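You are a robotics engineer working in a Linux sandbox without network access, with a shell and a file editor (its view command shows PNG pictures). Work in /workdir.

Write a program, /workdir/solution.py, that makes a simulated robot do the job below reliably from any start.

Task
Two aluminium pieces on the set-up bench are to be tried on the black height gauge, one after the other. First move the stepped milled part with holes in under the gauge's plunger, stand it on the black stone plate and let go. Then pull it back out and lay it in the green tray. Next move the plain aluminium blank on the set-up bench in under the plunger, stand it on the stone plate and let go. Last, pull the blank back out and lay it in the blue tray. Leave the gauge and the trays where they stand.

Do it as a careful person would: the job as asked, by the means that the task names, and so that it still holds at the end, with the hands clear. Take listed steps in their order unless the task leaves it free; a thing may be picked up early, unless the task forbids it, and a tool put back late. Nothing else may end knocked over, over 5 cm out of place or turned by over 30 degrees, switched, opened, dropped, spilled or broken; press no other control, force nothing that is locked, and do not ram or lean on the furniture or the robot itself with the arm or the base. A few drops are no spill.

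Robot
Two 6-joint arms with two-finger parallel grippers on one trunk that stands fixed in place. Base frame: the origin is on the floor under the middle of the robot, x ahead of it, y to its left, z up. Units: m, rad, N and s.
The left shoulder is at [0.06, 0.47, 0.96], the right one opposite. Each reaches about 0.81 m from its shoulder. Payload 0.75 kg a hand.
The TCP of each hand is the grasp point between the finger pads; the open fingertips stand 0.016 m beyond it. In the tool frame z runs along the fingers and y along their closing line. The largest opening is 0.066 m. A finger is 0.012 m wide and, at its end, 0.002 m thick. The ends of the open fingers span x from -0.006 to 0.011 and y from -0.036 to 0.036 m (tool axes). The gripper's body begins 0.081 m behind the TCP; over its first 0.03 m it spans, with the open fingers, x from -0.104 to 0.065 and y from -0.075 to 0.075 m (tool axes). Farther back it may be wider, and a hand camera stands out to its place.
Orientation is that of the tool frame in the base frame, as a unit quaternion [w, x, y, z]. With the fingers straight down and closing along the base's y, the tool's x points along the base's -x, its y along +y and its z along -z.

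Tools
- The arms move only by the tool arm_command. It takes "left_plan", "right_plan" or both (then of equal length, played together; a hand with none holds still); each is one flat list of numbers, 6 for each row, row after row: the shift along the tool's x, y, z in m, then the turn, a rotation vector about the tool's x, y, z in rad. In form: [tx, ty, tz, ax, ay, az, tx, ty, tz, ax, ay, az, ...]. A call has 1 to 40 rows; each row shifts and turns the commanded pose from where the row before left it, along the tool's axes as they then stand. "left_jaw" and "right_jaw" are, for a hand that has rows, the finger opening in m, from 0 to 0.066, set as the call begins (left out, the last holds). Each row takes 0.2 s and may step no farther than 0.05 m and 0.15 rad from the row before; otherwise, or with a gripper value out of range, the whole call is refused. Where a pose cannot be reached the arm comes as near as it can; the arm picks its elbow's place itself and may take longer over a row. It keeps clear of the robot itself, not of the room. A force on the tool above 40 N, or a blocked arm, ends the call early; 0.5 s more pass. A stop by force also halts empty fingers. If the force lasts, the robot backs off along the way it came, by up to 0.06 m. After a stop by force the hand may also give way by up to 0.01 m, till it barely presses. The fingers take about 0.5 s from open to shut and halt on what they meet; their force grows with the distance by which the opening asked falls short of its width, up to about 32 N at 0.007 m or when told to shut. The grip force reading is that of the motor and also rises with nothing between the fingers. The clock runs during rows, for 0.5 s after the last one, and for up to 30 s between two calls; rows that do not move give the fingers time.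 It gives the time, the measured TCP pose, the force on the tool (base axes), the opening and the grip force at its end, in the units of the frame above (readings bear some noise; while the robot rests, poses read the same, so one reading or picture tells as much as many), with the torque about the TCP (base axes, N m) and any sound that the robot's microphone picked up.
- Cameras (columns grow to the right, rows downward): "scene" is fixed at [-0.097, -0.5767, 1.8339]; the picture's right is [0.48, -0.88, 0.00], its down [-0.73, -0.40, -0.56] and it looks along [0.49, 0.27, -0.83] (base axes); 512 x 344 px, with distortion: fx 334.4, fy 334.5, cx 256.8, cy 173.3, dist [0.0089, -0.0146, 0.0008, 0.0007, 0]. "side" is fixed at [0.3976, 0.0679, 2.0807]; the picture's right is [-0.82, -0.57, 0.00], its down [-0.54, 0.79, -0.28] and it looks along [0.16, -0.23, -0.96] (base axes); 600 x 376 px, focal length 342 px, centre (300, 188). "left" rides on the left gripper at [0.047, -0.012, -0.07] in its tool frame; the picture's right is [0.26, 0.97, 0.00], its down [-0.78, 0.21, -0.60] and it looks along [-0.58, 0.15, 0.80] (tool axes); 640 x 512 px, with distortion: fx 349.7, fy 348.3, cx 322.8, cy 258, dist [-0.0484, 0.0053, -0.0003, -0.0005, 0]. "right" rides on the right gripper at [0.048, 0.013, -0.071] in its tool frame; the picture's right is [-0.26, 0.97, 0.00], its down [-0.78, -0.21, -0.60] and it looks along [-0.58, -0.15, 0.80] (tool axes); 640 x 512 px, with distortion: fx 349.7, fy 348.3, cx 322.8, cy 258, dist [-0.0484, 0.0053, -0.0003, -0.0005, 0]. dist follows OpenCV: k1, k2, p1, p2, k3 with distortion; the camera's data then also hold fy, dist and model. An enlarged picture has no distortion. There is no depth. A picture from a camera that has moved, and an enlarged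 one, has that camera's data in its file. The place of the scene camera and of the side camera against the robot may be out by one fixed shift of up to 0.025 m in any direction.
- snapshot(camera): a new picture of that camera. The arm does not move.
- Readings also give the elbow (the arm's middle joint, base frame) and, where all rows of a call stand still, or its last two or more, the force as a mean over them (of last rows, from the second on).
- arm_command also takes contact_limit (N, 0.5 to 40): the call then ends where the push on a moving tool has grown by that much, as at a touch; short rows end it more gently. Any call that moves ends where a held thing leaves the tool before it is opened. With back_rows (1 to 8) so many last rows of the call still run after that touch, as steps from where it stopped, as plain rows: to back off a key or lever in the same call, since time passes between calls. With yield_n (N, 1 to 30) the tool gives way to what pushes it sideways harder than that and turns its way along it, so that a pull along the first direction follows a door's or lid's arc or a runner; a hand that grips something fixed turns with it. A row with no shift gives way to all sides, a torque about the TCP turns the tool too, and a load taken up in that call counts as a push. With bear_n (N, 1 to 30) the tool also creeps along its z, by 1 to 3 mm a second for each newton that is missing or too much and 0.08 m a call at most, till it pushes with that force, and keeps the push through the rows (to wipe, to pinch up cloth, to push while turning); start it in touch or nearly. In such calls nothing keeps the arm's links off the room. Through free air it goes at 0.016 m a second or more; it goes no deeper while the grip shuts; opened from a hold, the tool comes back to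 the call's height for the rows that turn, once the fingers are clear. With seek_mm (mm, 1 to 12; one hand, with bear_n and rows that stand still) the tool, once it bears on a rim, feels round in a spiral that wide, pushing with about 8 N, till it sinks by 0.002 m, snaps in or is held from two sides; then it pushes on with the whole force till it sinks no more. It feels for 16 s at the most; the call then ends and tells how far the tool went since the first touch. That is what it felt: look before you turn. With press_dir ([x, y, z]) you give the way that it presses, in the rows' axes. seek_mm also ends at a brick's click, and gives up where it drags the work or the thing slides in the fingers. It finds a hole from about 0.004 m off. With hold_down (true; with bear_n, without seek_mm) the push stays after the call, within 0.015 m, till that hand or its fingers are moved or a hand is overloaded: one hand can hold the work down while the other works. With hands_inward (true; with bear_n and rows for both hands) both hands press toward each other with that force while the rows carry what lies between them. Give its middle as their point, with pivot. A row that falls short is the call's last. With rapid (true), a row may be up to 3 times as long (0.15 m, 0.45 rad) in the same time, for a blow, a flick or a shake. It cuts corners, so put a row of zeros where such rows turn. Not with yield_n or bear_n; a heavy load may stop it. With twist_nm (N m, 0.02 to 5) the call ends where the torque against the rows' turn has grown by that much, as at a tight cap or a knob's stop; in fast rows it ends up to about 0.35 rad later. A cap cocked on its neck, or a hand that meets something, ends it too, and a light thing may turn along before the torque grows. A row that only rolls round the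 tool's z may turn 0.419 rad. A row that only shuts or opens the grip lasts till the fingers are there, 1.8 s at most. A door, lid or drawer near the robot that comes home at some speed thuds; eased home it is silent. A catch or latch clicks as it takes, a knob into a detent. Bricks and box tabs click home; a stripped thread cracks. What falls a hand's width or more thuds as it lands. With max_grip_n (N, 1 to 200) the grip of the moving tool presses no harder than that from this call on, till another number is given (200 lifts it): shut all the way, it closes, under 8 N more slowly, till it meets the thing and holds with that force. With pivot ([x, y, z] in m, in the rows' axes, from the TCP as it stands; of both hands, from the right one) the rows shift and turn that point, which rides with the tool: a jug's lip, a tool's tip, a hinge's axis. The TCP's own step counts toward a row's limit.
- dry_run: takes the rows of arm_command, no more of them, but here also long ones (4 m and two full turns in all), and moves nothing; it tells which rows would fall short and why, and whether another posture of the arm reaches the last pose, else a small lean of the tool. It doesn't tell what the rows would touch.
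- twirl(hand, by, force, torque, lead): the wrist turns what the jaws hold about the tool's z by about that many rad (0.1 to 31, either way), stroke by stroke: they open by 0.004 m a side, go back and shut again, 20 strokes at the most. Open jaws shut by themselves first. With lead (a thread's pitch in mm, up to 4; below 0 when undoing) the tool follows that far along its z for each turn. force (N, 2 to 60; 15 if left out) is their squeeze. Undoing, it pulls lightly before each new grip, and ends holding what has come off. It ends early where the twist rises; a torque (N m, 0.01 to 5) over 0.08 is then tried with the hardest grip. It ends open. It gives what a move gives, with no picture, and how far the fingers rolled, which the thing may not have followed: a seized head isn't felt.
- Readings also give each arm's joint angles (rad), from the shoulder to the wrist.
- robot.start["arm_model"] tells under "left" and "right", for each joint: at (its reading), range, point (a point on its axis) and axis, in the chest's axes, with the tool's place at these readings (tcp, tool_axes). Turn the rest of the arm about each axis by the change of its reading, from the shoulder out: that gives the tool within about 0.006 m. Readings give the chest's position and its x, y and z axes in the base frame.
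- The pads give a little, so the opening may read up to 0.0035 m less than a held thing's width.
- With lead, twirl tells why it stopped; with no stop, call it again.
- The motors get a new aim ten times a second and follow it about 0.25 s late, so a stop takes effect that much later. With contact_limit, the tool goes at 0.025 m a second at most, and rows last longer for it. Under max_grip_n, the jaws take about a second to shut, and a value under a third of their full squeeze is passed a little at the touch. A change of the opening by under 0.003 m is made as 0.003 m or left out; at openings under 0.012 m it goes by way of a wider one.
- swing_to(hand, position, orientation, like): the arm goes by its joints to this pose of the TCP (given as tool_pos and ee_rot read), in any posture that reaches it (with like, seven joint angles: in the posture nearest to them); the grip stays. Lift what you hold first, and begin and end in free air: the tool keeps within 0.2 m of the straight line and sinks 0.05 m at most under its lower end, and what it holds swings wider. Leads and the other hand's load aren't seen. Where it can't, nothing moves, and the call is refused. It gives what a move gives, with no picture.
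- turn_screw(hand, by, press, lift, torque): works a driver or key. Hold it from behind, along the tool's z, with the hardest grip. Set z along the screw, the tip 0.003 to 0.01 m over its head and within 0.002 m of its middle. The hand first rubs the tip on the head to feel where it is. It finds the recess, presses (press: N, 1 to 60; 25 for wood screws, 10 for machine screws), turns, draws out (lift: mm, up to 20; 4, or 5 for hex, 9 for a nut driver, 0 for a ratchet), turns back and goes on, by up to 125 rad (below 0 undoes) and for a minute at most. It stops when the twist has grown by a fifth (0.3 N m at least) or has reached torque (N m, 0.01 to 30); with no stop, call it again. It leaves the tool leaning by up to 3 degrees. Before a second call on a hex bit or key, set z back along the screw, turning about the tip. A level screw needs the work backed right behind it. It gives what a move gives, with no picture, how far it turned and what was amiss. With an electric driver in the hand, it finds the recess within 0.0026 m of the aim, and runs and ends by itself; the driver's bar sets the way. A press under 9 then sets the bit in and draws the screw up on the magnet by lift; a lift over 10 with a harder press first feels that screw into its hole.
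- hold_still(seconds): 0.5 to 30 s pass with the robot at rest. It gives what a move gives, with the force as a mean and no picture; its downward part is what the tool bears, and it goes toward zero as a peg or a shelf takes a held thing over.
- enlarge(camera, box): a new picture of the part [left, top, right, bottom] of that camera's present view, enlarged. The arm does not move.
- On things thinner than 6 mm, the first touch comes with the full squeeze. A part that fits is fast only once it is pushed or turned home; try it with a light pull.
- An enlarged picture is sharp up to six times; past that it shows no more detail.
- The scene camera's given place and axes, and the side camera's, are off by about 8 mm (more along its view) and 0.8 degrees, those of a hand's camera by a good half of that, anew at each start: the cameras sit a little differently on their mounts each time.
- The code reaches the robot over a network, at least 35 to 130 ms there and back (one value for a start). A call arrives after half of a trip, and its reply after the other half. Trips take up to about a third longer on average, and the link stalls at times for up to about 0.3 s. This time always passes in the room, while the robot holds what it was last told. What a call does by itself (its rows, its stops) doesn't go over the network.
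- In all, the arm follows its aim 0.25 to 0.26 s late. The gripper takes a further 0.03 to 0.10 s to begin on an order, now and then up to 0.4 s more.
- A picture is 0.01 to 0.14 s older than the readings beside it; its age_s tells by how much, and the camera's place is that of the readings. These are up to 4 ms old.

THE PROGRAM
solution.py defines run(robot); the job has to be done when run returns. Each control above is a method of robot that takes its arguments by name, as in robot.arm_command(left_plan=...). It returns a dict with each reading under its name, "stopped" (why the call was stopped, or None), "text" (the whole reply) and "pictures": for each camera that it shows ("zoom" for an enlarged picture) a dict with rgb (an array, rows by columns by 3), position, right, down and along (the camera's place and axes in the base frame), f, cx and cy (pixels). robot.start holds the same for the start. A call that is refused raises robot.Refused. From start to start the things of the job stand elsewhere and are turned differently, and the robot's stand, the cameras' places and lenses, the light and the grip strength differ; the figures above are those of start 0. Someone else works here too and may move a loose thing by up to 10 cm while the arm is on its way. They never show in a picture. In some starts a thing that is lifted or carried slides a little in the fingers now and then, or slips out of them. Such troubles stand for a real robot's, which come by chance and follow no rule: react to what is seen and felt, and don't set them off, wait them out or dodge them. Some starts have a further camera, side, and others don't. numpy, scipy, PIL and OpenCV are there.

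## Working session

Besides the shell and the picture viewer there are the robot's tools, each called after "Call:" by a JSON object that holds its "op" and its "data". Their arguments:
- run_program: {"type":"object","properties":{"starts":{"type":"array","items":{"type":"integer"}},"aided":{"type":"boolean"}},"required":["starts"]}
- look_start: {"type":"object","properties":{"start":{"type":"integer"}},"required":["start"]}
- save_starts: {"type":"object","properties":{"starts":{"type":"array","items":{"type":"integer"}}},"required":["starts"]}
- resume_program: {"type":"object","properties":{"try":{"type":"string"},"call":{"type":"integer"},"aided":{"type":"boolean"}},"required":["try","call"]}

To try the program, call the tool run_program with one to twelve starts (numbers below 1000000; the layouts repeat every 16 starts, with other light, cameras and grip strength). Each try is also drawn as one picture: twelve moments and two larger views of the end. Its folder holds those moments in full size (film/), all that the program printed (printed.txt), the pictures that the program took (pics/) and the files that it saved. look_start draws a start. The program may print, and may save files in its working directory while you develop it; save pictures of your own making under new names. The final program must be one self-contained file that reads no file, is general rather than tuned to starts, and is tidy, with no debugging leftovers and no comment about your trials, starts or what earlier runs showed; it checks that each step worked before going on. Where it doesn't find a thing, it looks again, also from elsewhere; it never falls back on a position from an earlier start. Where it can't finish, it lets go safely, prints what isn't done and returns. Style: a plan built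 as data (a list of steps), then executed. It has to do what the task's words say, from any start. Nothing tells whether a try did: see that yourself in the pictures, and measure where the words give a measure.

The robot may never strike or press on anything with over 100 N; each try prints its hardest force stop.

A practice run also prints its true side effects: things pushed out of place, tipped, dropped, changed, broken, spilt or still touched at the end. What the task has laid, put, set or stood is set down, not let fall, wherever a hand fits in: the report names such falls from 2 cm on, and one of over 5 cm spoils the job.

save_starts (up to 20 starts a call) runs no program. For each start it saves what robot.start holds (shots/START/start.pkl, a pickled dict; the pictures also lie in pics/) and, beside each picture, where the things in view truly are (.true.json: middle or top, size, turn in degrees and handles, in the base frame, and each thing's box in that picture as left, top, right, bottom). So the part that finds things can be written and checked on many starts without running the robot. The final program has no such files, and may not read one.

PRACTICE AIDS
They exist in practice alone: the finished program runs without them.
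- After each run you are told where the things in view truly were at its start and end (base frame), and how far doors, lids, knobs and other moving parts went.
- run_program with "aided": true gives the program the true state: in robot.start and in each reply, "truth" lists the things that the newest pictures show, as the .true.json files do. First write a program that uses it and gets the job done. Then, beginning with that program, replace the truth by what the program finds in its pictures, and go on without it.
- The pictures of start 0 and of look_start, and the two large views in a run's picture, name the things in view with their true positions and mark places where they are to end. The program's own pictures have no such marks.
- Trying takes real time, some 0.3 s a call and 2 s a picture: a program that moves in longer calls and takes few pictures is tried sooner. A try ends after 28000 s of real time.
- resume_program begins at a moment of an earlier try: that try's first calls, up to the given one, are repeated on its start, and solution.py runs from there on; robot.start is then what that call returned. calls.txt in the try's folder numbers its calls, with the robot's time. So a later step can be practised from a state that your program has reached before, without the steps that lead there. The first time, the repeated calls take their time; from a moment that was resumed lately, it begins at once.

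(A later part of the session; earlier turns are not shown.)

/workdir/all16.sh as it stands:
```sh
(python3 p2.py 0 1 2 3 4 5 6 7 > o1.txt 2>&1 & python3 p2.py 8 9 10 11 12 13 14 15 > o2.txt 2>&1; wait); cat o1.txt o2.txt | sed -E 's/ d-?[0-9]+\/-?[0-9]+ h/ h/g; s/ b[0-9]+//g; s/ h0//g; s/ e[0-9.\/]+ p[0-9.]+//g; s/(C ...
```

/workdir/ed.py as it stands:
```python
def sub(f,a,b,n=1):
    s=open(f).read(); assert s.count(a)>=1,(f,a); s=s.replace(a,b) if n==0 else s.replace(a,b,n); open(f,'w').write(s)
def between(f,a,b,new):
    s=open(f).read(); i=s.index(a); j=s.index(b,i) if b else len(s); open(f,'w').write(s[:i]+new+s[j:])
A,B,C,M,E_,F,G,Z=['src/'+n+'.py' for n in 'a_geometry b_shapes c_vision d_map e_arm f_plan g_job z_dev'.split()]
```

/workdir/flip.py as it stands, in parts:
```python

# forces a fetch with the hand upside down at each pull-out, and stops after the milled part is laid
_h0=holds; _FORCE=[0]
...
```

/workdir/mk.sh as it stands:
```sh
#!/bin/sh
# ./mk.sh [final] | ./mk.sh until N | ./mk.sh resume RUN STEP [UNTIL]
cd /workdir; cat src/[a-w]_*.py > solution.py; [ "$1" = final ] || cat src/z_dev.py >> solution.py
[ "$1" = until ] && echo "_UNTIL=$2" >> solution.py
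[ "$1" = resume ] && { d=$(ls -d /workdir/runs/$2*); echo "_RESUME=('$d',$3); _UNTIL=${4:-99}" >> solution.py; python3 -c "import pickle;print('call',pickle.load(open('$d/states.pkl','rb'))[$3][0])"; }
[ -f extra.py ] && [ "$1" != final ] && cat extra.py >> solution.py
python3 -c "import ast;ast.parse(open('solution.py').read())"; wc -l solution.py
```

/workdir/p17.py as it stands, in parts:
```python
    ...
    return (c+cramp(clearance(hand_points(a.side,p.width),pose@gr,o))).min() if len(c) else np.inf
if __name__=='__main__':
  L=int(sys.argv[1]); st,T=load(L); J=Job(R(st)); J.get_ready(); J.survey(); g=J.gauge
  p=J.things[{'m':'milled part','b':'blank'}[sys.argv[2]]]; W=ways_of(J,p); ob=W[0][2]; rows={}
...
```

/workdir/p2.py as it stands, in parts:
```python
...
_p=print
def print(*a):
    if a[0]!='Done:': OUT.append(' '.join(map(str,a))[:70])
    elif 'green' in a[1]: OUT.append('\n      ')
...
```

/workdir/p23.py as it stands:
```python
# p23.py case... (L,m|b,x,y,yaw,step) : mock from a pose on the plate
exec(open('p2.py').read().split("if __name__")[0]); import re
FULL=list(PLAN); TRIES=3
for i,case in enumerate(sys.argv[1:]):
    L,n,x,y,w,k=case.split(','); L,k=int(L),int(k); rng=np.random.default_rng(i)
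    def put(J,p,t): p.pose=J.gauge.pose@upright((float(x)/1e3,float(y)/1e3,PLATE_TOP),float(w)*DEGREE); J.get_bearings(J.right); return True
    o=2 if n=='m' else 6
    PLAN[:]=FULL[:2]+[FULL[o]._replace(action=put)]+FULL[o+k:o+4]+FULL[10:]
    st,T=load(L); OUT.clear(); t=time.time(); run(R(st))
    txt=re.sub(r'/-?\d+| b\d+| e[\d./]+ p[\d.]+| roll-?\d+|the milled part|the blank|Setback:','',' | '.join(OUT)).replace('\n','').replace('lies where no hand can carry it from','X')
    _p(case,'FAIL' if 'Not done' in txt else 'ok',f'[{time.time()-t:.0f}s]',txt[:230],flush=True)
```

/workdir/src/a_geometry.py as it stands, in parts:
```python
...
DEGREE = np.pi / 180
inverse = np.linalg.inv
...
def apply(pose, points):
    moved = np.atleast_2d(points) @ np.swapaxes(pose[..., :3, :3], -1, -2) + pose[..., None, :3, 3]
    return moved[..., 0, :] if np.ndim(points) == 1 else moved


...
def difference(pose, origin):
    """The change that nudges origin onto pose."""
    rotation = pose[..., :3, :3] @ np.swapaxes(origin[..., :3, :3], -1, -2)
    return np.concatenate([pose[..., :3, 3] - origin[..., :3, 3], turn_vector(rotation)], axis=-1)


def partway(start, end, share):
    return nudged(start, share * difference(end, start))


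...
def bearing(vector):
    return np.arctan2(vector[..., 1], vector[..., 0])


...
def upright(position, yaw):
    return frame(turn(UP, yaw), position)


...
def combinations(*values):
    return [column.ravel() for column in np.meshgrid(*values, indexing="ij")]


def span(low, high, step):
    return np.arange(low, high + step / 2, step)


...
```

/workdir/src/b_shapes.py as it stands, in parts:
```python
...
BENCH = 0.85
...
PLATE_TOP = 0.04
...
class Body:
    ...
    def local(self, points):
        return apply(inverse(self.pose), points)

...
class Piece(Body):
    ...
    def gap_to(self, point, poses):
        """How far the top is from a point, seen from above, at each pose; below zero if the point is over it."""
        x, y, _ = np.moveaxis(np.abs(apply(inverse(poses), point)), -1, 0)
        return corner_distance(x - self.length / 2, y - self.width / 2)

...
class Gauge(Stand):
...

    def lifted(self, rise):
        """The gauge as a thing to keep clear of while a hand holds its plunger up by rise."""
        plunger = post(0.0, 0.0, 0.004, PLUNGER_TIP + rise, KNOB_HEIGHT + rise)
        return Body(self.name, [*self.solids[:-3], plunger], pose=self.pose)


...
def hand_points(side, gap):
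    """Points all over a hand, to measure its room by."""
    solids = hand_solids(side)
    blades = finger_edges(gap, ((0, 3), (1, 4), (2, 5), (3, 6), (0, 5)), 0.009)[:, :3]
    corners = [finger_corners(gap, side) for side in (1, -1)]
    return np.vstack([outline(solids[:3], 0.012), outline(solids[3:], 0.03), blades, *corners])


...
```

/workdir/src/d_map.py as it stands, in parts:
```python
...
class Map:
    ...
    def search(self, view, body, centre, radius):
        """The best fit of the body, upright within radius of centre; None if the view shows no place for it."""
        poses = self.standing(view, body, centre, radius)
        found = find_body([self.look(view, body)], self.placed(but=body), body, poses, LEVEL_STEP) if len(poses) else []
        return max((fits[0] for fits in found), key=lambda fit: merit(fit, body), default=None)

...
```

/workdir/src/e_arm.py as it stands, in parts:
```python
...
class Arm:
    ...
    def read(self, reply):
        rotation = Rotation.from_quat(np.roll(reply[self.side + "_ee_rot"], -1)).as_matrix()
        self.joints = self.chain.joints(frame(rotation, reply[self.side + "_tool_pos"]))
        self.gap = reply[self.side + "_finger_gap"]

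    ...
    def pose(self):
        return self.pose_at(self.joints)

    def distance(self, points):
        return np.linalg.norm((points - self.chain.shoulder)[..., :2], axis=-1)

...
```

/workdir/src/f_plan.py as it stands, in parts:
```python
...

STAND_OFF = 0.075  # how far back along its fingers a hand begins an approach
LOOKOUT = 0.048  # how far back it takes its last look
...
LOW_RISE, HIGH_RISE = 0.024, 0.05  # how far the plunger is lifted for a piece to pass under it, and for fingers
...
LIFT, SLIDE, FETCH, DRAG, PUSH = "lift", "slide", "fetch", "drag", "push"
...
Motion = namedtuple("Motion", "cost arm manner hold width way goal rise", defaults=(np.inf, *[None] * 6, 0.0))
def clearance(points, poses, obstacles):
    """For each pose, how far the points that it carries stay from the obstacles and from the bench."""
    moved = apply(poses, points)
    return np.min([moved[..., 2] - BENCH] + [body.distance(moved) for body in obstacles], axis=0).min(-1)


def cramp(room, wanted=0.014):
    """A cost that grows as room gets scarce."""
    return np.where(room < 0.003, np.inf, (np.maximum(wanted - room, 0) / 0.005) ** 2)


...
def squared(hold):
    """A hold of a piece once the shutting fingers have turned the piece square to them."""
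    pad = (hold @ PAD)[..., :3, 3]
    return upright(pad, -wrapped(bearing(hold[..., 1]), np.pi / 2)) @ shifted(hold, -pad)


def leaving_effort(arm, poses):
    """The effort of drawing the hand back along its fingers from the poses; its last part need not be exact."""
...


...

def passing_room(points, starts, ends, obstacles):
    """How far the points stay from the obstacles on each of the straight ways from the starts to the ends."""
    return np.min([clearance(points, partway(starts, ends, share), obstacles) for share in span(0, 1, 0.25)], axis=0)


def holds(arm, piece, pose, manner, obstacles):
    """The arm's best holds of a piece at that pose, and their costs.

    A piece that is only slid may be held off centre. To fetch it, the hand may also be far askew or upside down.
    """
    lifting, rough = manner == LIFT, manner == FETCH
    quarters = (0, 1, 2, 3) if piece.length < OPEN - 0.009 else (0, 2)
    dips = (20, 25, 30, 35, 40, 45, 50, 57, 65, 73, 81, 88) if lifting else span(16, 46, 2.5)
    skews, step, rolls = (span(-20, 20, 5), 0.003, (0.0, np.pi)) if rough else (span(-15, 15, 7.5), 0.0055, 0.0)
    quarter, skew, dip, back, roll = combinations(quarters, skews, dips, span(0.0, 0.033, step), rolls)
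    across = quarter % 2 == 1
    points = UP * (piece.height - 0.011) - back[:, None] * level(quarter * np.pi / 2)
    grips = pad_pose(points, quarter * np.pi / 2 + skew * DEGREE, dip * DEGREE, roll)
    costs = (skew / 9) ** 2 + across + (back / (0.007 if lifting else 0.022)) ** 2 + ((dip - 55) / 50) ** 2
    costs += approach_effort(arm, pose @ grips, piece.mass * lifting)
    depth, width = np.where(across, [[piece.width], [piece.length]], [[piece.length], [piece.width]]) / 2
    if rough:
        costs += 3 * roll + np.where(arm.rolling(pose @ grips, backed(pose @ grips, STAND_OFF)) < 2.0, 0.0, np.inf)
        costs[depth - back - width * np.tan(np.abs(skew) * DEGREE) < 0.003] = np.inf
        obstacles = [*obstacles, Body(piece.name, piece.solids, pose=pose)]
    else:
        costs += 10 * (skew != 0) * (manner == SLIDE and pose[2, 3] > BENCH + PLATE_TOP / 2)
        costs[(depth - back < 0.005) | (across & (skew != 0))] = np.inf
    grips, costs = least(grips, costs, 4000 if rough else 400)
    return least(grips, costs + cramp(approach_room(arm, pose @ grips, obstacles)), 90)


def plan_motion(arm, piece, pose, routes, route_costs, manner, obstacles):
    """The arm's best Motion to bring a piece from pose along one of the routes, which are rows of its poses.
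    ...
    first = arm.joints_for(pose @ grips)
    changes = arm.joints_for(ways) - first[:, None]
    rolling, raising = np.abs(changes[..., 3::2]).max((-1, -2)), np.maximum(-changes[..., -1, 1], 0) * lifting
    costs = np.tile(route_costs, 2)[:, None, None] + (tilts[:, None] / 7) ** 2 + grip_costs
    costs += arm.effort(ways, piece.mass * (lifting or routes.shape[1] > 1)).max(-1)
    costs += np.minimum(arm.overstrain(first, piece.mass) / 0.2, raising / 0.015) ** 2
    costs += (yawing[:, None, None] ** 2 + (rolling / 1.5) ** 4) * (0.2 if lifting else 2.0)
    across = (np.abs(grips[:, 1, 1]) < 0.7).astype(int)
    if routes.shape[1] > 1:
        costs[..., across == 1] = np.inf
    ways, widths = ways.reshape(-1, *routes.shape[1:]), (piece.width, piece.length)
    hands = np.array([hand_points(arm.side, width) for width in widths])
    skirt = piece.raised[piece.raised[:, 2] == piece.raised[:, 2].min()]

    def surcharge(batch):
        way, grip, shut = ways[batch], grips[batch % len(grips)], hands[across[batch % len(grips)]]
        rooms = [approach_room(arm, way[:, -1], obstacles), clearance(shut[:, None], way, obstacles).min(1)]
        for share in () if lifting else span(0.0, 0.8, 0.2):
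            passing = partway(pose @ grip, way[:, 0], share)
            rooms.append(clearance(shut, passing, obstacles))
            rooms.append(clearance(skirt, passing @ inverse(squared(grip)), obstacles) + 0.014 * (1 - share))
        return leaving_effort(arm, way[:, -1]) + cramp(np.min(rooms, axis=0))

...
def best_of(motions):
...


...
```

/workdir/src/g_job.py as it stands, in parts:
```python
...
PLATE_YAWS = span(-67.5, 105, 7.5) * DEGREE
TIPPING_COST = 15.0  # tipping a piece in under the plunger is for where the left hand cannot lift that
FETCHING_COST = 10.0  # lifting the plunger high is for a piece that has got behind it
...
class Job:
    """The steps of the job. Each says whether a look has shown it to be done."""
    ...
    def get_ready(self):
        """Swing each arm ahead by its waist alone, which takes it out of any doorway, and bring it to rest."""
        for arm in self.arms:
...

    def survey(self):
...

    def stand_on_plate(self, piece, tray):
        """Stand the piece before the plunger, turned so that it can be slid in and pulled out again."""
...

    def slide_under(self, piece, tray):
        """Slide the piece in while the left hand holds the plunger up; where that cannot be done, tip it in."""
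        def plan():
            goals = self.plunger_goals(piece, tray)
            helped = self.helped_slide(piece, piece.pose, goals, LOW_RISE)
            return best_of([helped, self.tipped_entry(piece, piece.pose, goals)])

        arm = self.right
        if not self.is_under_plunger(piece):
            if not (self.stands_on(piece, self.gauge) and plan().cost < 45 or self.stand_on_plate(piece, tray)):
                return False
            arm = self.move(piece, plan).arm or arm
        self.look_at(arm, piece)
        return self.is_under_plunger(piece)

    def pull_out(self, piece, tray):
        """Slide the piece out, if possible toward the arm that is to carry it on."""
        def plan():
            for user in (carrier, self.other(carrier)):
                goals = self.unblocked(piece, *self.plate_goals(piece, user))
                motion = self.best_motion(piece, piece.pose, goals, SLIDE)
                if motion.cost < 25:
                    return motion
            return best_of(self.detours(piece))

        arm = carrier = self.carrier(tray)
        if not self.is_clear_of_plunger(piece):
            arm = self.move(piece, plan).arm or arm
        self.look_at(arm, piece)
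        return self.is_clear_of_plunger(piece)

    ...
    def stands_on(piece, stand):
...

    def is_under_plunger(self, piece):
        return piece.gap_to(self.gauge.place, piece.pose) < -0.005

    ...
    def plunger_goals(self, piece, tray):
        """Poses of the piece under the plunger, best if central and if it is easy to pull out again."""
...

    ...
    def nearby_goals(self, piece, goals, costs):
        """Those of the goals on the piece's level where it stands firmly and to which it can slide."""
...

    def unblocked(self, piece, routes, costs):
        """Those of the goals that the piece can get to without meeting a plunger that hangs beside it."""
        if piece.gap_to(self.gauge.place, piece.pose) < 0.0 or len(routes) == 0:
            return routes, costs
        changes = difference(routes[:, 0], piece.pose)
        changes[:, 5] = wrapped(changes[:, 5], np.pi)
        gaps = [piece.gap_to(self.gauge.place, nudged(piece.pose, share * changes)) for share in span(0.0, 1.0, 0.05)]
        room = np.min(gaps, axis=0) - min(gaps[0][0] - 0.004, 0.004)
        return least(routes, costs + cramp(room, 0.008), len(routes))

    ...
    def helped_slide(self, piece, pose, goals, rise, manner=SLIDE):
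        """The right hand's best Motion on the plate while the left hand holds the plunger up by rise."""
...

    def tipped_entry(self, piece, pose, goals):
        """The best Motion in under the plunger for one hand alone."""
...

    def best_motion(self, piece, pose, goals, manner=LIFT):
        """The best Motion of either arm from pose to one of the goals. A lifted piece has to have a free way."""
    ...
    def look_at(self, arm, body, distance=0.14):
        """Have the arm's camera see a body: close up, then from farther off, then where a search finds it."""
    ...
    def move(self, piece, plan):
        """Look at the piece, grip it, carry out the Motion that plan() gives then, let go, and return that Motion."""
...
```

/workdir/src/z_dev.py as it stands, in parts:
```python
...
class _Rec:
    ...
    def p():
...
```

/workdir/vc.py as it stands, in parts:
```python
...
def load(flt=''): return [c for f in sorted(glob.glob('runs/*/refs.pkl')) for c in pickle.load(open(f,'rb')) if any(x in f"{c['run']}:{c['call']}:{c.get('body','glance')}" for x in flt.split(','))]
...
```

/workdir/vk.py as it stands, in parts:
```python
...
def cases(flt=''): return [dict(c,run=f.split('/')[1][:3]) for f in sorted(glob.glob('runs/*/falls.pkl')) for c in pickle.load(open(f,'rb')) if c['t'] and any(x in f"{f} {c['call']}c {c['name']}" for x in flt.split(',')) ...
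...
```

View /workdir/v/a.png

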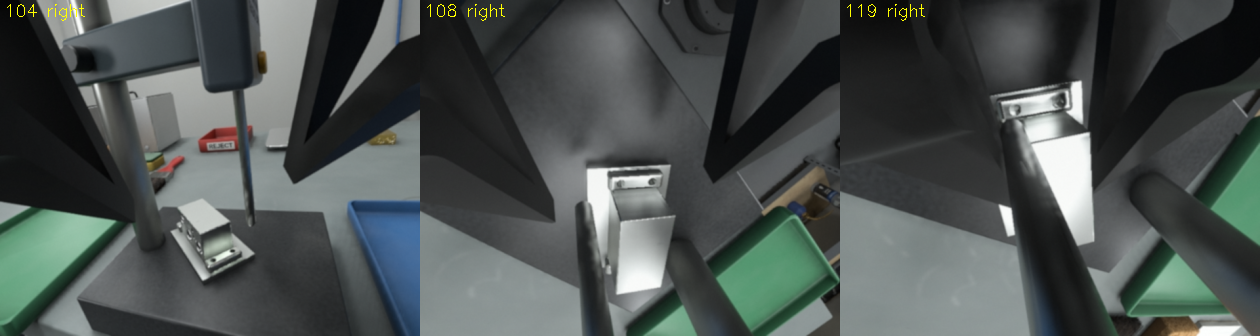

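```bash
cd /workdir; cat > x.py <<'EOF'
exec(open('p17.py').read().split("if __name__=='__main__':\n  L")[0]); exec(open('flip.py').read())
st,T=load(0); J=Job(R(st)); J.get_ready(); J.survey(); g=J.gauge; piece=p=J.things['milled part']; p.pose=g.pose@upright((.003,.045,PLATE_TOP),45*DEGREE)
_FORCE[0]=1
x,y,yaws=combinations(span(-0.06,-0.03,0.01),span(-0.04,0.04,0.01),span(-30,30,15)*DEGREE)
goals=J.nearby_goals(piece,upright(piece.place+np.c_[x,y,0*x],piece.yaw+yaws),(x+0.06)/0.003+(y/0.03)**2+(yaws/0.4)**2)
m=J.best_motion(piece,piece.pose,goals,FETCH); _p(m.cost,(m.goal[:3,3]-g.place)*1e3,np.degrees(bearing(m.goal[:,0])))
shut=hand_points('right',.028); _p(len(shut))
for s in span(0,1,.05):
    P=partway(p.pose@m.hold,m.way[0],s); pts=apply(P,shut); d=g.distance(pts); _p(f'{s:.2f} {d.min()*1e3:.1f}',shut[d.argmin()]*1e3,'tray %.1f'%(J.trays[0].distance(pts).min()*1e3), 'low %.0f'%((pts[:,2].min()-BENCH)*1e3))
EOF
python x.py | head -30; cat v1.py | head -5 | cut -c1-200
```

```text
# v1.py RUN call... : fit a free camera to the true poses, show overlays
exec(open('dev.py').read())
RUN=glob.glob(f'runs/{sys.argv[1]}*')[0]; st,calls=pickle.load(open(RUN+'/calls.pkl','rb')); T=truth_poses(st['truth']); ims=[]
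for i,(n,k,r) in enumerate(calls,1):
    T=truth_poses(r.get('truth'),T)Traceback (most recent call last):
  File "/workdir/x.py", line 6, in <module>
    m=J.best_motion(piece,piece.pose,goals,FETCH); _p(m.cost,(m.goal[:3,3]-g.place)*1e3,np.degrees(bearing(m.goal[:,0])))
                                                              ~~~~~~^^^^^^
TypeError: 'NoneType' object is not subscriptable
```

View /workdir/runs/046_start32/film/09_297s.png

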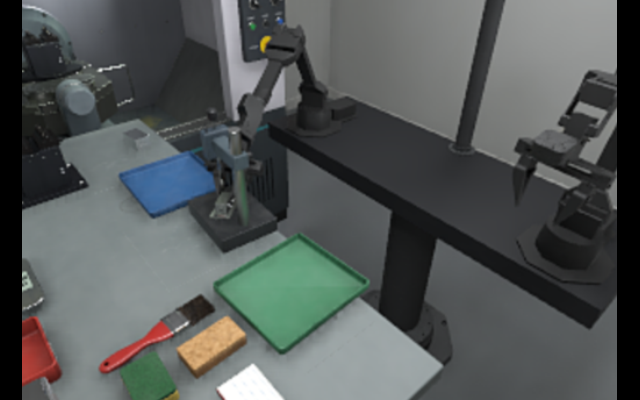

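```bash
cd /workdir; cat > x.py <<'EOF'
exec(open('p17.py').read().split("if __name__=='__main__':\n  L")[0]); exec(open('flip.py').read())
st,T=load(0); J=Job(R(st)); J.get_ready(); J.survey(); g=J.gauge; piece=p=J.things['milled part']
c=[c for c in pickle.load(open('runs/046_start32/cases.pkl','rb')) if c['call']==108][0]
for n,P in c['placed'].items(): J.things[n].pose=P
J.right.errors=c['errors']
_FORCE[0]=1
x,y,yaws=combinations(span(-0.06,-0.03,0.01),span(-0.04,0.04,0.01),span(-30,30,15)*DEGREE)
goals=J.nearby_goals(piece,upright(piece.place+np.c_[x,y,0*x],piece.yaw+yaws),(x+0.06)/0.003+(y/0.03)**2+(yaws/0.4)**2)
m=J.best_motion(piece,piece.pose,goals,FETCH); _p(m.cost,(m.goal[:3,3]-g.place)*1e3,np.degrees(bearing(m.goal[:,0])))
shut=hand_points('right',.028); _p(len(shut))
for s in span(0,1,.05):
    P=partway(p.pose@m.hold,m.way[0],s); pts=apply(P,shut); d=g.distance(pts); _p(f'{s:.2f} {d.min()*1e3:.1f}',shut[d.argmin()]*1e3,'tray %.1f'%(J.trays[0].distance(pts).min()*1e3), 'low %.0f'%((pts[:,2].min()-BENCH)*1e3),J.trays[0].local(pts[pts[:,2].argmin()])*1e3)
EOF
python x.py | head -30
```

```text
79.83711539257045 [-47.1  54.7  40. ] -165.3236885597865
250
0.00 4.1 [ 13.   30.2 -20. ] tray 4.3 low 16 [-161.1 -117.8   16.4]
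0.05 0.7 [ 13.   30.2 -20. ] tray 5.9 low 16 [-165.4 -123.9   16.4]
0.10 -1.0 [ 13.   30.2 -20. ] tray 6.5 low 16 [-169.8 -130.    16.4]
0.15 0.8 [ 16.5  30.8 -20. ] tray 9.8 low 16 [-174.3 -135.8   16.4]
0.20 3.6 [ 16.5  30.8 -20. ] tray 16.7 low 16 [-178.9 -141.6   16.4]
0.25 7.1 [ 16.5  30.8 -20. ] tray 24.6 low 16 [-183.7 -147.2   16.4]
0.30 10.9 [ 16.5  30.8 -20. ] tray 31.9 low 16 [-188.5 -152.7   16.4]
0.35 14.7 [ 16.5  30.8 -20. ] tray 39.3 low 16 [-193.4 -158.1   16.4]
0.40 18.6 [ 16.5  30.8 -20. ] tray 40.0 low 16 [-198.3 -163.3   16.4]
0.45 20.1 [ -0.8 -14.   16. ] tray 40.0 low 16 [-203.4 -168.4   16.4]
0.50 20.1 [ -0.8 -14.   16. ] tray 40.0 low 16 [-208.6 -173.4   16.4]
0.55 20.1 [ -0.8 -14.   16. ] tray 40.0 low 16 [-213.8 -178.2   16.4]
0.60 20.1 [ -0.8 -14.   16. ] tray 40.0 low 16 [-219.1 -182.8   16.4]
0.65 20.1 [ -0.8 -14.   16. ] tray 40.0 low 16 [-224.4 -187.3   16.4]
0.70 20.1 [ -0.8 -14.   16. ] tray 40.0 low 16 [-229.8 -191.6   16.4]
0.75 20.1 [ -0.8 -14.   16. ] tray 40.0 low 16 [-235.2 -195.8   16.4]
0.80 20.1 [ -0.8 -14.   16. ] tray 40.0 low 16 [-240.7 -199.9   16.4]
0.85 20.1 [ -0.8 -14.   16. ] tray 40.0 low 16 [-246.3 -203.7   16.4]
0.90 20.1 [ -0.8 -14.   16. ] tray 40.0 low 16 [-251.8 -207.5   16.4]
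0.95 20.1 [ -0.8 -14.   16. ] tray 40.0 low 16 [-257.4 -211.    16.4]
1.00 20.1 [ -0.8 -14.   16. ] tray 40.0 low 16 [-263.  -214.4   16.4]
```

```bash
cd /workdir
python - <<'EOF'
import glob,re,collections,numpy as np
R=collections.defaultdict(list)
for d in sorted(glob.glob('runs/04[2-6]*')):
    L=open(d+'/ev.txt').read().split('\n'); lay=int(d.split('start')[1])%16
    for i,l in enumerate(L):
        if 'Done: move the' in l and 'Not' not in l:
            m=re.search(r'est (-?\d+),(-?\d+)',L[i-1])
            if m: R[lay].append(l.split()[4][0]+'%.0f'%np.hypot(int(m[1]),int(m[2])))
for k in sorted(R): print(k,' '.join(R[k]))
EOF
```

```text
0 m6 b5 m9
1 m15 b8 m10 b7
2 m3 b2
3 m0 b1
4 m0 b1
5 m3 b1
6 m9 m23 b12 m22 b13 m20 b14 m23 b12
7 m6 b25 m7 b14 m18 b11 m6 b11 m21 b12 m5
8 m13 b5 m12 b8 m11 m13 b9 m8 b8 m11
9 m12 b8 m13 b7 m14 b4 m10
10 m2 b1
11 m2 b2
12 m2 b5 m2
13 m1 b1
14 m0 b2
15 m2 b1
```

```bash
cd /workdir; python - <<'EOF'
from ed import *
between(F,'def passing_room(','def holds(','''def passing_room(points, starts, ends, obstacles):
    """How far the points stay from the obstacles on each of the straight ways from the starts to the ends.

    The steps are too short for a finger to pass through the plunger unnoticed.
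    """
    points, rooms = np.broadcast_to(points, (len(ends), *points.shape[-2:])), np.full(len(ends), np.inf)
    longest = np.linalg.norm(difference(ends, starts) * np.repeat([1.0, 0.08], 3), axis=1).max(initial=0.0)
    for share in np.linspace(1.0, 0.0, int(longest / 0.008) + 2):
        free = rooms >= LEAST_ROOM
        rooms[free] = np.minimum(rooms[free], clearance(points[free], partway(starts, ends, share)[free], obstacles))
    return rooms


''')
sub(F,'np.where(room < 0.003, np.inf','np.where(room < LEAST_ROOM, np.inf')
sub(F,'''STAND_OFF = 0.075''','''LEAST_ROOM = 0.003  # what a planned way has to leave between the hand and any obstacle
STAND_OFF = 0.075''')
between(F,'        for share in () if lifting else','        return leaving_effort(arm, way[:, -1])','''        if not lifting:
            rooms.append(passing_room(shut, pose @ grip, way[:, 0], obstacles))
            for share in (0.0, 0.35, 0.7):
                passing = partway(pose @ grip, way[:, 0], share) @ inverse(squared(grip))
                rooms.append(clearance(skirt, passing, obstacles) + 0.014 * (1 - share))
''')
sub(F,'''    costs = (skew / 9) ** 2 + across + (back / (0.007 if lifting else 0.022)) ** 2 + ((dip - 55) / 50) ** 2
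''','''    costs = across + (back / 0.007) ** 2 if lifting else 7 * across + (back / 0.022) ** 2
    costs += (skew / 9) ** 2 + ((dip - 55) / 50) ** 2
''')
between(G,'    def slide_under(','    def pull_out(','''    def slide_under(self, piece, tray):
        """Slide the piece in while the left hand holds the plunger up; where that cannot be done, tip it in.

        If it ends far off centre, it is slid once more, with the plunger riding on it.
        """
        def entry():
            goals = self.plunger_goals(piece, tray)
            helped = self.helped_slide(piece, piece.pose, goals, LOW_RISE)
            return best_of([helped, self.tipped_entry(piece, piece.pose, goals)])

        def centring():
            goals, costs = self.plunger_goals(piece, tray)
            central = np.linalg.norm(self.gauge.local(goals[:, 0, :3, 3])[:, :2], axis=1) < OFF_CENTRE / 2
            motion = self.best_motion(piece, piece.pose, (goals[central], costs[central]), SLIDE)
            return motion if motion.cost < 25 and self.bears_plunger(piece) else Motion()

        arm = self.right
        if not self.bears_plunger(piece):
            if not (self.stands_on(piece, self.gauge) and entry().cost < 45 or self.stand_on_plate(piece, tray)):
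                return False
            arm = self.move(piece, entry).arm or arm
        self.look_at(arm, piece)
        if np.linalg.norm(self.gauge.local(piece.place)[:2]) > OFF_CENTRE and centring().arm:
            self.look_at(self.move(piece, centring).arm or arm, piece)
        return self.is_under_plunger(piece)

''')
sub(G,'''    def is_under_plunger(self, piece):''','''    def bears_plunger(self, piece):
        return piece.gap_to(self.gauge.place, piece.pose) < 0.0

    def is_under_plunger(self, piece):''')
sub(G,'if piece.gap_to(self.gauge.place, piece.pose) < 0.0 or len(routes) == 0:','if self.bears_plunger(piece) or len(routes) == 0:')
sub(G,'''TIPPING_COST = 15.0''','''OFF_CENTRE = 0.017  # how far the middle of a piece may be from the plunger that tries it
TIPPING_COST = 15.0''')
EOF
grep -n "is_under_plunger\|bears_plunger" src/g_job.py | cut -c1-150
```

```text
71:            return motion if motion.cost < 25 and self.bears_plunger(piece) else Motion()
74:        if not self.bears_plunger(piece):
81:        return self.is_under_plunger(piece)
124:    def bears_plunger(self, piece):
127:    def is_under_plunger(self, piece):
184:        if self.bears_plunger(piece) or len(routes) == 0:
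599:                if isinstance(body, Piece) and self.is_under_plunger(body)]
```

```bash
cd /workdir; python - <<'EOF'
from ed import *
between(G,'        def centring():','    def pull_out(','''        def centring():
            if not self.bears_plunger(piece):
                return Motion()
            goals, costs = self.plunger_goals(piece, tray)
            central = self.gauge.offset(goals[:, 0]) < OFF_CENTRE / 2
            motion = self.best_motion(piece, piece.pose, (goals[central], costs[central]), SLIDE)
            return motion if motion.cost < 25 else Motion()

        arm = self.right
        if not (self.is_under_plunger(piece) or centring().arm):
            if not (self.stands_on(piece, self.gauge) and entry().cost < 45 or self.stand_on_plate(piece, tray)):
                return False
            arm = self.move(piece, entry).arm or arm
        self.look_at(arm, piece)
        if (self.gauge.offset(piece.pose) > OFF_CENTRE or not self.is_under_plunger(piece)) and centring().arm:
            self.look_at(self.move(piece, centring).arm or arm, piece)
        return self.is_under_plunger(piece)

''')
sub(G,'if isinstance(body, Piece) and self.is_under_plunger(body)]','if isinstance(body, Piece) and self.bears_plunger(body)]')
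sub(B,'''    def lifted(self, rise):''','''    def offset(self, poses):
        """How far each of the poses is from the plunger, seen from above."""
        return np.linalg.norm((poses[..., :3, 3] - self.place)[..., :2], axis=-1)

    def lifted(self, rise):''')
EOF
time sh all16.sh
```

```text
0 [75s] Cr c19 h-7 | Wr c18 (-4,-5;50) | Sr c1 (-44,-34;52) | Cr c15 h-90 m2beH | | Cr c18 | Wr c18 (-6,0;0) | Sr c1 (-44,-34;-15) | Cr c0
1 [48s] Cr c37 | Wr c37 (-3,-5;60) m3gaH | Sr c1 (-44,38;60) | Cl c2 h-90 | | Cr c19 | Wr c19 (-6,-2;20) | Sr c1 (-52,-34;15) | Cr c0
2 [32s] Cr c5 | P24 | Sr c3 (-6,0;0) | Sl c1 (-44,38;0) | Cl c0 | | Cr c1 | P24 | Sr c1 (0,0;20) | Sr c1 (-52,-34;15) | Cr c0
3 [30s] Cr c5 | P24 | Sr c4 (-6,-1;10) | Sl c1 (-44,38;7) | Cl c0 | | Cr c3 h-8 | P24 | Sr c1 (0,0;20) | Sr c1 (-52,-34;15) | Cr c0
4 [32s] Cr c5 | P24 | Sr c3 (-6,-1;5) | Sr c1 (-44,38;15) | Cl c3 h-7 | | Cr c2 | P24 | Sr c1 (0,0;60) | Sr c1 (-44,-42;60) | Cr c0
5 [44s] Cr c3 h-90 | P24 | Sr c1 (0,0;-10) | Sl c1 (-44,38;-8) | Cl c0 | | Cr c1 | P24 | Sr c1 (0,0;0) | Sr c1 (-44,-34;-15) | Cr c0
6 [30s] Cr c27 h-15 | P24 | Sr c17 (-12,-14;50) | Sl c24 h-90 (0,0;75) m4gaH | Sl c8 h-90 (-44,38;82) | Cl c1 h-90 | | Cr c16 h-8 | P24 | Sr c8 (-7,-10;55) m5bl | Sr c8 (-60,-50;68) | Cr c4 h-8 m8blH
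7 [37s] Cr c32 h-90 | Wl c20 (-6,2;-15) | Sl c1 (-44,46;-15) | Cl c0 | | Sr c7 h15 (-2,-233;-9) | Cr c21 | P24 | Sr c11 (-10,-6;30) | Sl c9 (-60,-50;22) | Cr c6 h7
8 [28s] Cr c15 h-7 | P24 | Sr c9 (-11,-4;20) | Sr c4 (-52,22;30) | Cl c2 h-90 | | Cr c9 | P24 | Sr c5 (-5,-3;25) | Sr c4 (-52,-42;22) | Cr c2 m8blH
9 [23s] Cr c19 h-7 | P24 | Sr c13 (-5,-11;65) m3blH | Sr c4 (-52,22;67) | Cl c1 h-90 | | Cr c10 | P24 | Sr c6 (-5,-3;25) | Sr c6 (-52,-42;15) | Cr c4 h7 m8blH
10 [36s] Cr c5 | P24 | Sr c3 (-6,0;0) | Sr c1 (-44,38;7) | Cl c1 h-7 | | Cr c1 | P24 | Sr c1 (0,0;15) | Sr c1 (-52,-34;15) | Cr c0
11 [39s] Cr c4 h-90 | P24 | Sr c1 (0,0;-5) | Sl c1 (-44,38;-8) | Cl c0 | | Cr c1 | P24 | Sr c1 (0,0;80) | Sr c0 (-44,-34;-90) | Cr c0
12 [35s] Cr c4 | P24 | Sr c2 (0,0;20) | Sr c2 (-44,38;30) | Cl c1 h-7 | | Cr c2 | P24 | Sr c2 (0,0;65) | Sr c1 (-52,-34;75) | Cr c1 h-8
13 [39s] Cr c5 h-90 | P24 | Sr c3 (-6,1;-10) | Sl c1 (-44,38;-8) | Cl c1 h-8 | | Cr c3 h-7 | P24 | Sr c1 (0,0;70) | Sr c1 (-44,-34;90) | Cr c1 h-7
14 [33s] Cr c5 | P24 | Sr c4 (-6,-1;5) | Sr c1 (-44,38;15) | Cl c1 h-7 | | Cr c3 h7 | P24 | Sr c1 (0,0;60) | Sr c1 (-44,-42;60) | Cr c0
15 [41s] Cr c5 h-90 | P24 | Sr c3 (-6,1;-10) | Sl c1 (-44,38;-8) | Cl c1 | | Cr c1 | P24 | Sr c1 (0,0;5) | Sr c1 (-44,-34;-15) | Cr c1 h7
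real	5m27.364s
user	9m36.837s
sys	0m20.072s
```

```bash
cd /workdir; python - <<'EOF'
from ed import *
sub(F,'''    costs = across + (back / 0.007) ** 2 if lifting else 7 * across + (back / 0.022) ** 2
    costs += (skew / 9) ** 2 + ((dip - 55) / 50) ** 2
''','''    costs = (skew / 9) ** 2 + across + (back / (0.007 if lifting else 0.022)) ** 2 + ((dip - 55) / 50) ** 2
''')
sub(F,'''    if routes.shape[1] > 1:
        costs[..., across == 1] = np.inf
''','''    costs[..., across == 1] += np.inf if routes.shape[1] > 1 else 0.0 if lifting else 6.0
''')
EOF
time sh all16.sh
```

```text
0 [76s] Cr c19 h-7 | Wr c18 (-4,-5;50) | Sr c1 (-44,-34;52) | Cr c15 h-90 m2beH | | Cr c18 | Wr c18 (-6,0;0) | Sr c1 (-44,-34;-15) | Cr c0
1 [52s] Cr c21 | Wr c21 (-3,-5;60) | Sr c1 (-44,38;60) | Cl c2 h-90 | | Cr c19 | Wr c19 (-6,-2;20) | Sr c1 (-52,-34;15) | Cr c0
2 [36s] Cr c2 | P24 | Sr c2 (0,0;70) | Sr c2 (-52,22;67) | Cl c1 h-90 | | Cr c1 | P24 | Sr c1 (0,0;20) | Sr c1 (-52,-34;15) | Cr c0
3 [32s] Cr c3 | P24 | Sr c3 (0,0;70) | Sr c2 (-52,22;67) | Cl c1 h-90 | | Cr c3 h-8 | P24 | Sr c1 (0,0;20) | Sr c1 (-52,-34;15) | Cr c0
4 [32s] Cr c2 | P24 | Sr c2 (0,0;70) | Sr c3 (-52,22;67) m9gaH | Cl c1 h-90 | | Cr c2 | P24 | Sr c1 (0,0;60) | Sr c1 (-44,-42;60) | Cr c0
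5 [40s] Cr c2 | P24 | Sr c2 (0,0;80) | Sr c5 (-52,22;67) m5gaH | Cl c1 h-90 | | Cr c1 | P24 | Sr c1 (0,0;0) | Sr c1 (-44,-34;-15) | Cr c0
6 [22s] Cr c21 h-15 | P24 | Sr c11 (-12,-14;50) | Sl c18 h-90 (0,0;75) m4gaH | Sl c8 h-90 (-44,38;82) | Cl c1 h-90 | | Cr c16 h-8 | P24 | Sr c8 (-7,-10;55) m5bl | Sr c8 (-60,-50;68) | Cr c4 h-8 m8blH
7 [37s] Cr c32 h-90 | Wl c20 (-6,2;-15) | Sl c1 (-44,46;-15) | Cl c0 | | Sr c7 h15 (-2,-233;-9) | Cr c21 | P24 | Sr c11 (-10,-6;30) | Sl c9 (-60,-50;22) | Cr c6 h7
8 [26s] Cr c11 h-7 | P24 | Sr c6 (-3,-5;65) m3blH | Sr c9 (-52,22;67) m7bl | Cl c1 h-90 | | Cr c9 | P24 | Sr c5 (-5,-3;25) | Sr c4 (-52,-42;22) | Cr c2 m8blH
9 [24s] Cr c13 h-7 | P24 | Sr c7 (-5,-11;65) m3blH | Sr c4 (-52,22;67) | Cl c1 h-90 | | Cr c10 | P24 | Sr c6 (-5,-3;25) | Sr c6 (-52,-42;15) | Cr c4 h7 m8blH
10 [38s] Cr c2 | P24 | Sr c2 (0,0;70) | Sr c2 (-52,22;67) | Cl c1 h-90 | | Cr c1 | P24 | Sr c1 (0,0;15) | Sr c1 (-52,-34;15) | Cr c0
11 [39s] Cr c2 | P24 | Sr c2 (0,0;75) | Sr c2 (-52,22;67) | Cl c1 h-90 | | Cr c1 | P24 | Sr c1 (0,0;80) | Sr c0 (-44,-34;-90) | Cr c0
12 [32s] Cr c3 | P24 | Sr c3 (0,0;70) | Sr c3 (-52,22;75) m9gaH | Cl c1 h-90 | | Cr c2 | P24 | Sr c2 (0,0;65) | Sr c1 (-52,-34;75) | Cr c1 h-8
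13 [37s] Cr c2 | P24 | Sr c2 (0,0;65) | Sr c3 (-52,22;60) m8gaH | Cl c1 h-90 | | Cr c3 h-7 | P24 | Sr c1 (0,0;70) | Sr c1 (-44,-34;90) | Cr c1 h-7
14 [34s] Cr c2 | P24 | Sr c2 (0,0;70) | Sr c3 (-52,22;67) m9gaH | Cl c1 h-90 | | Cr c3 h7 | P24 | Sr c1 (0,0;60) | Sr c1 (-44,-42;60) | Cr c0
15 [43s] Cr c2 | P24 | Sr c2 (0,0;65) | Sr c2 (-52,22;60) | Cl c1 h-90 | | Cr c1 | P24 | Sr c1 (0,0;5) | Sr c1 (-44,-34;-15) | Cr c1 h7
real	5m28.429s
user	9m35.785s
sys	0m19.638s
```

```bash
cd /workdir; ./mk.sh until 5
```

```text
2246 solution.py
```

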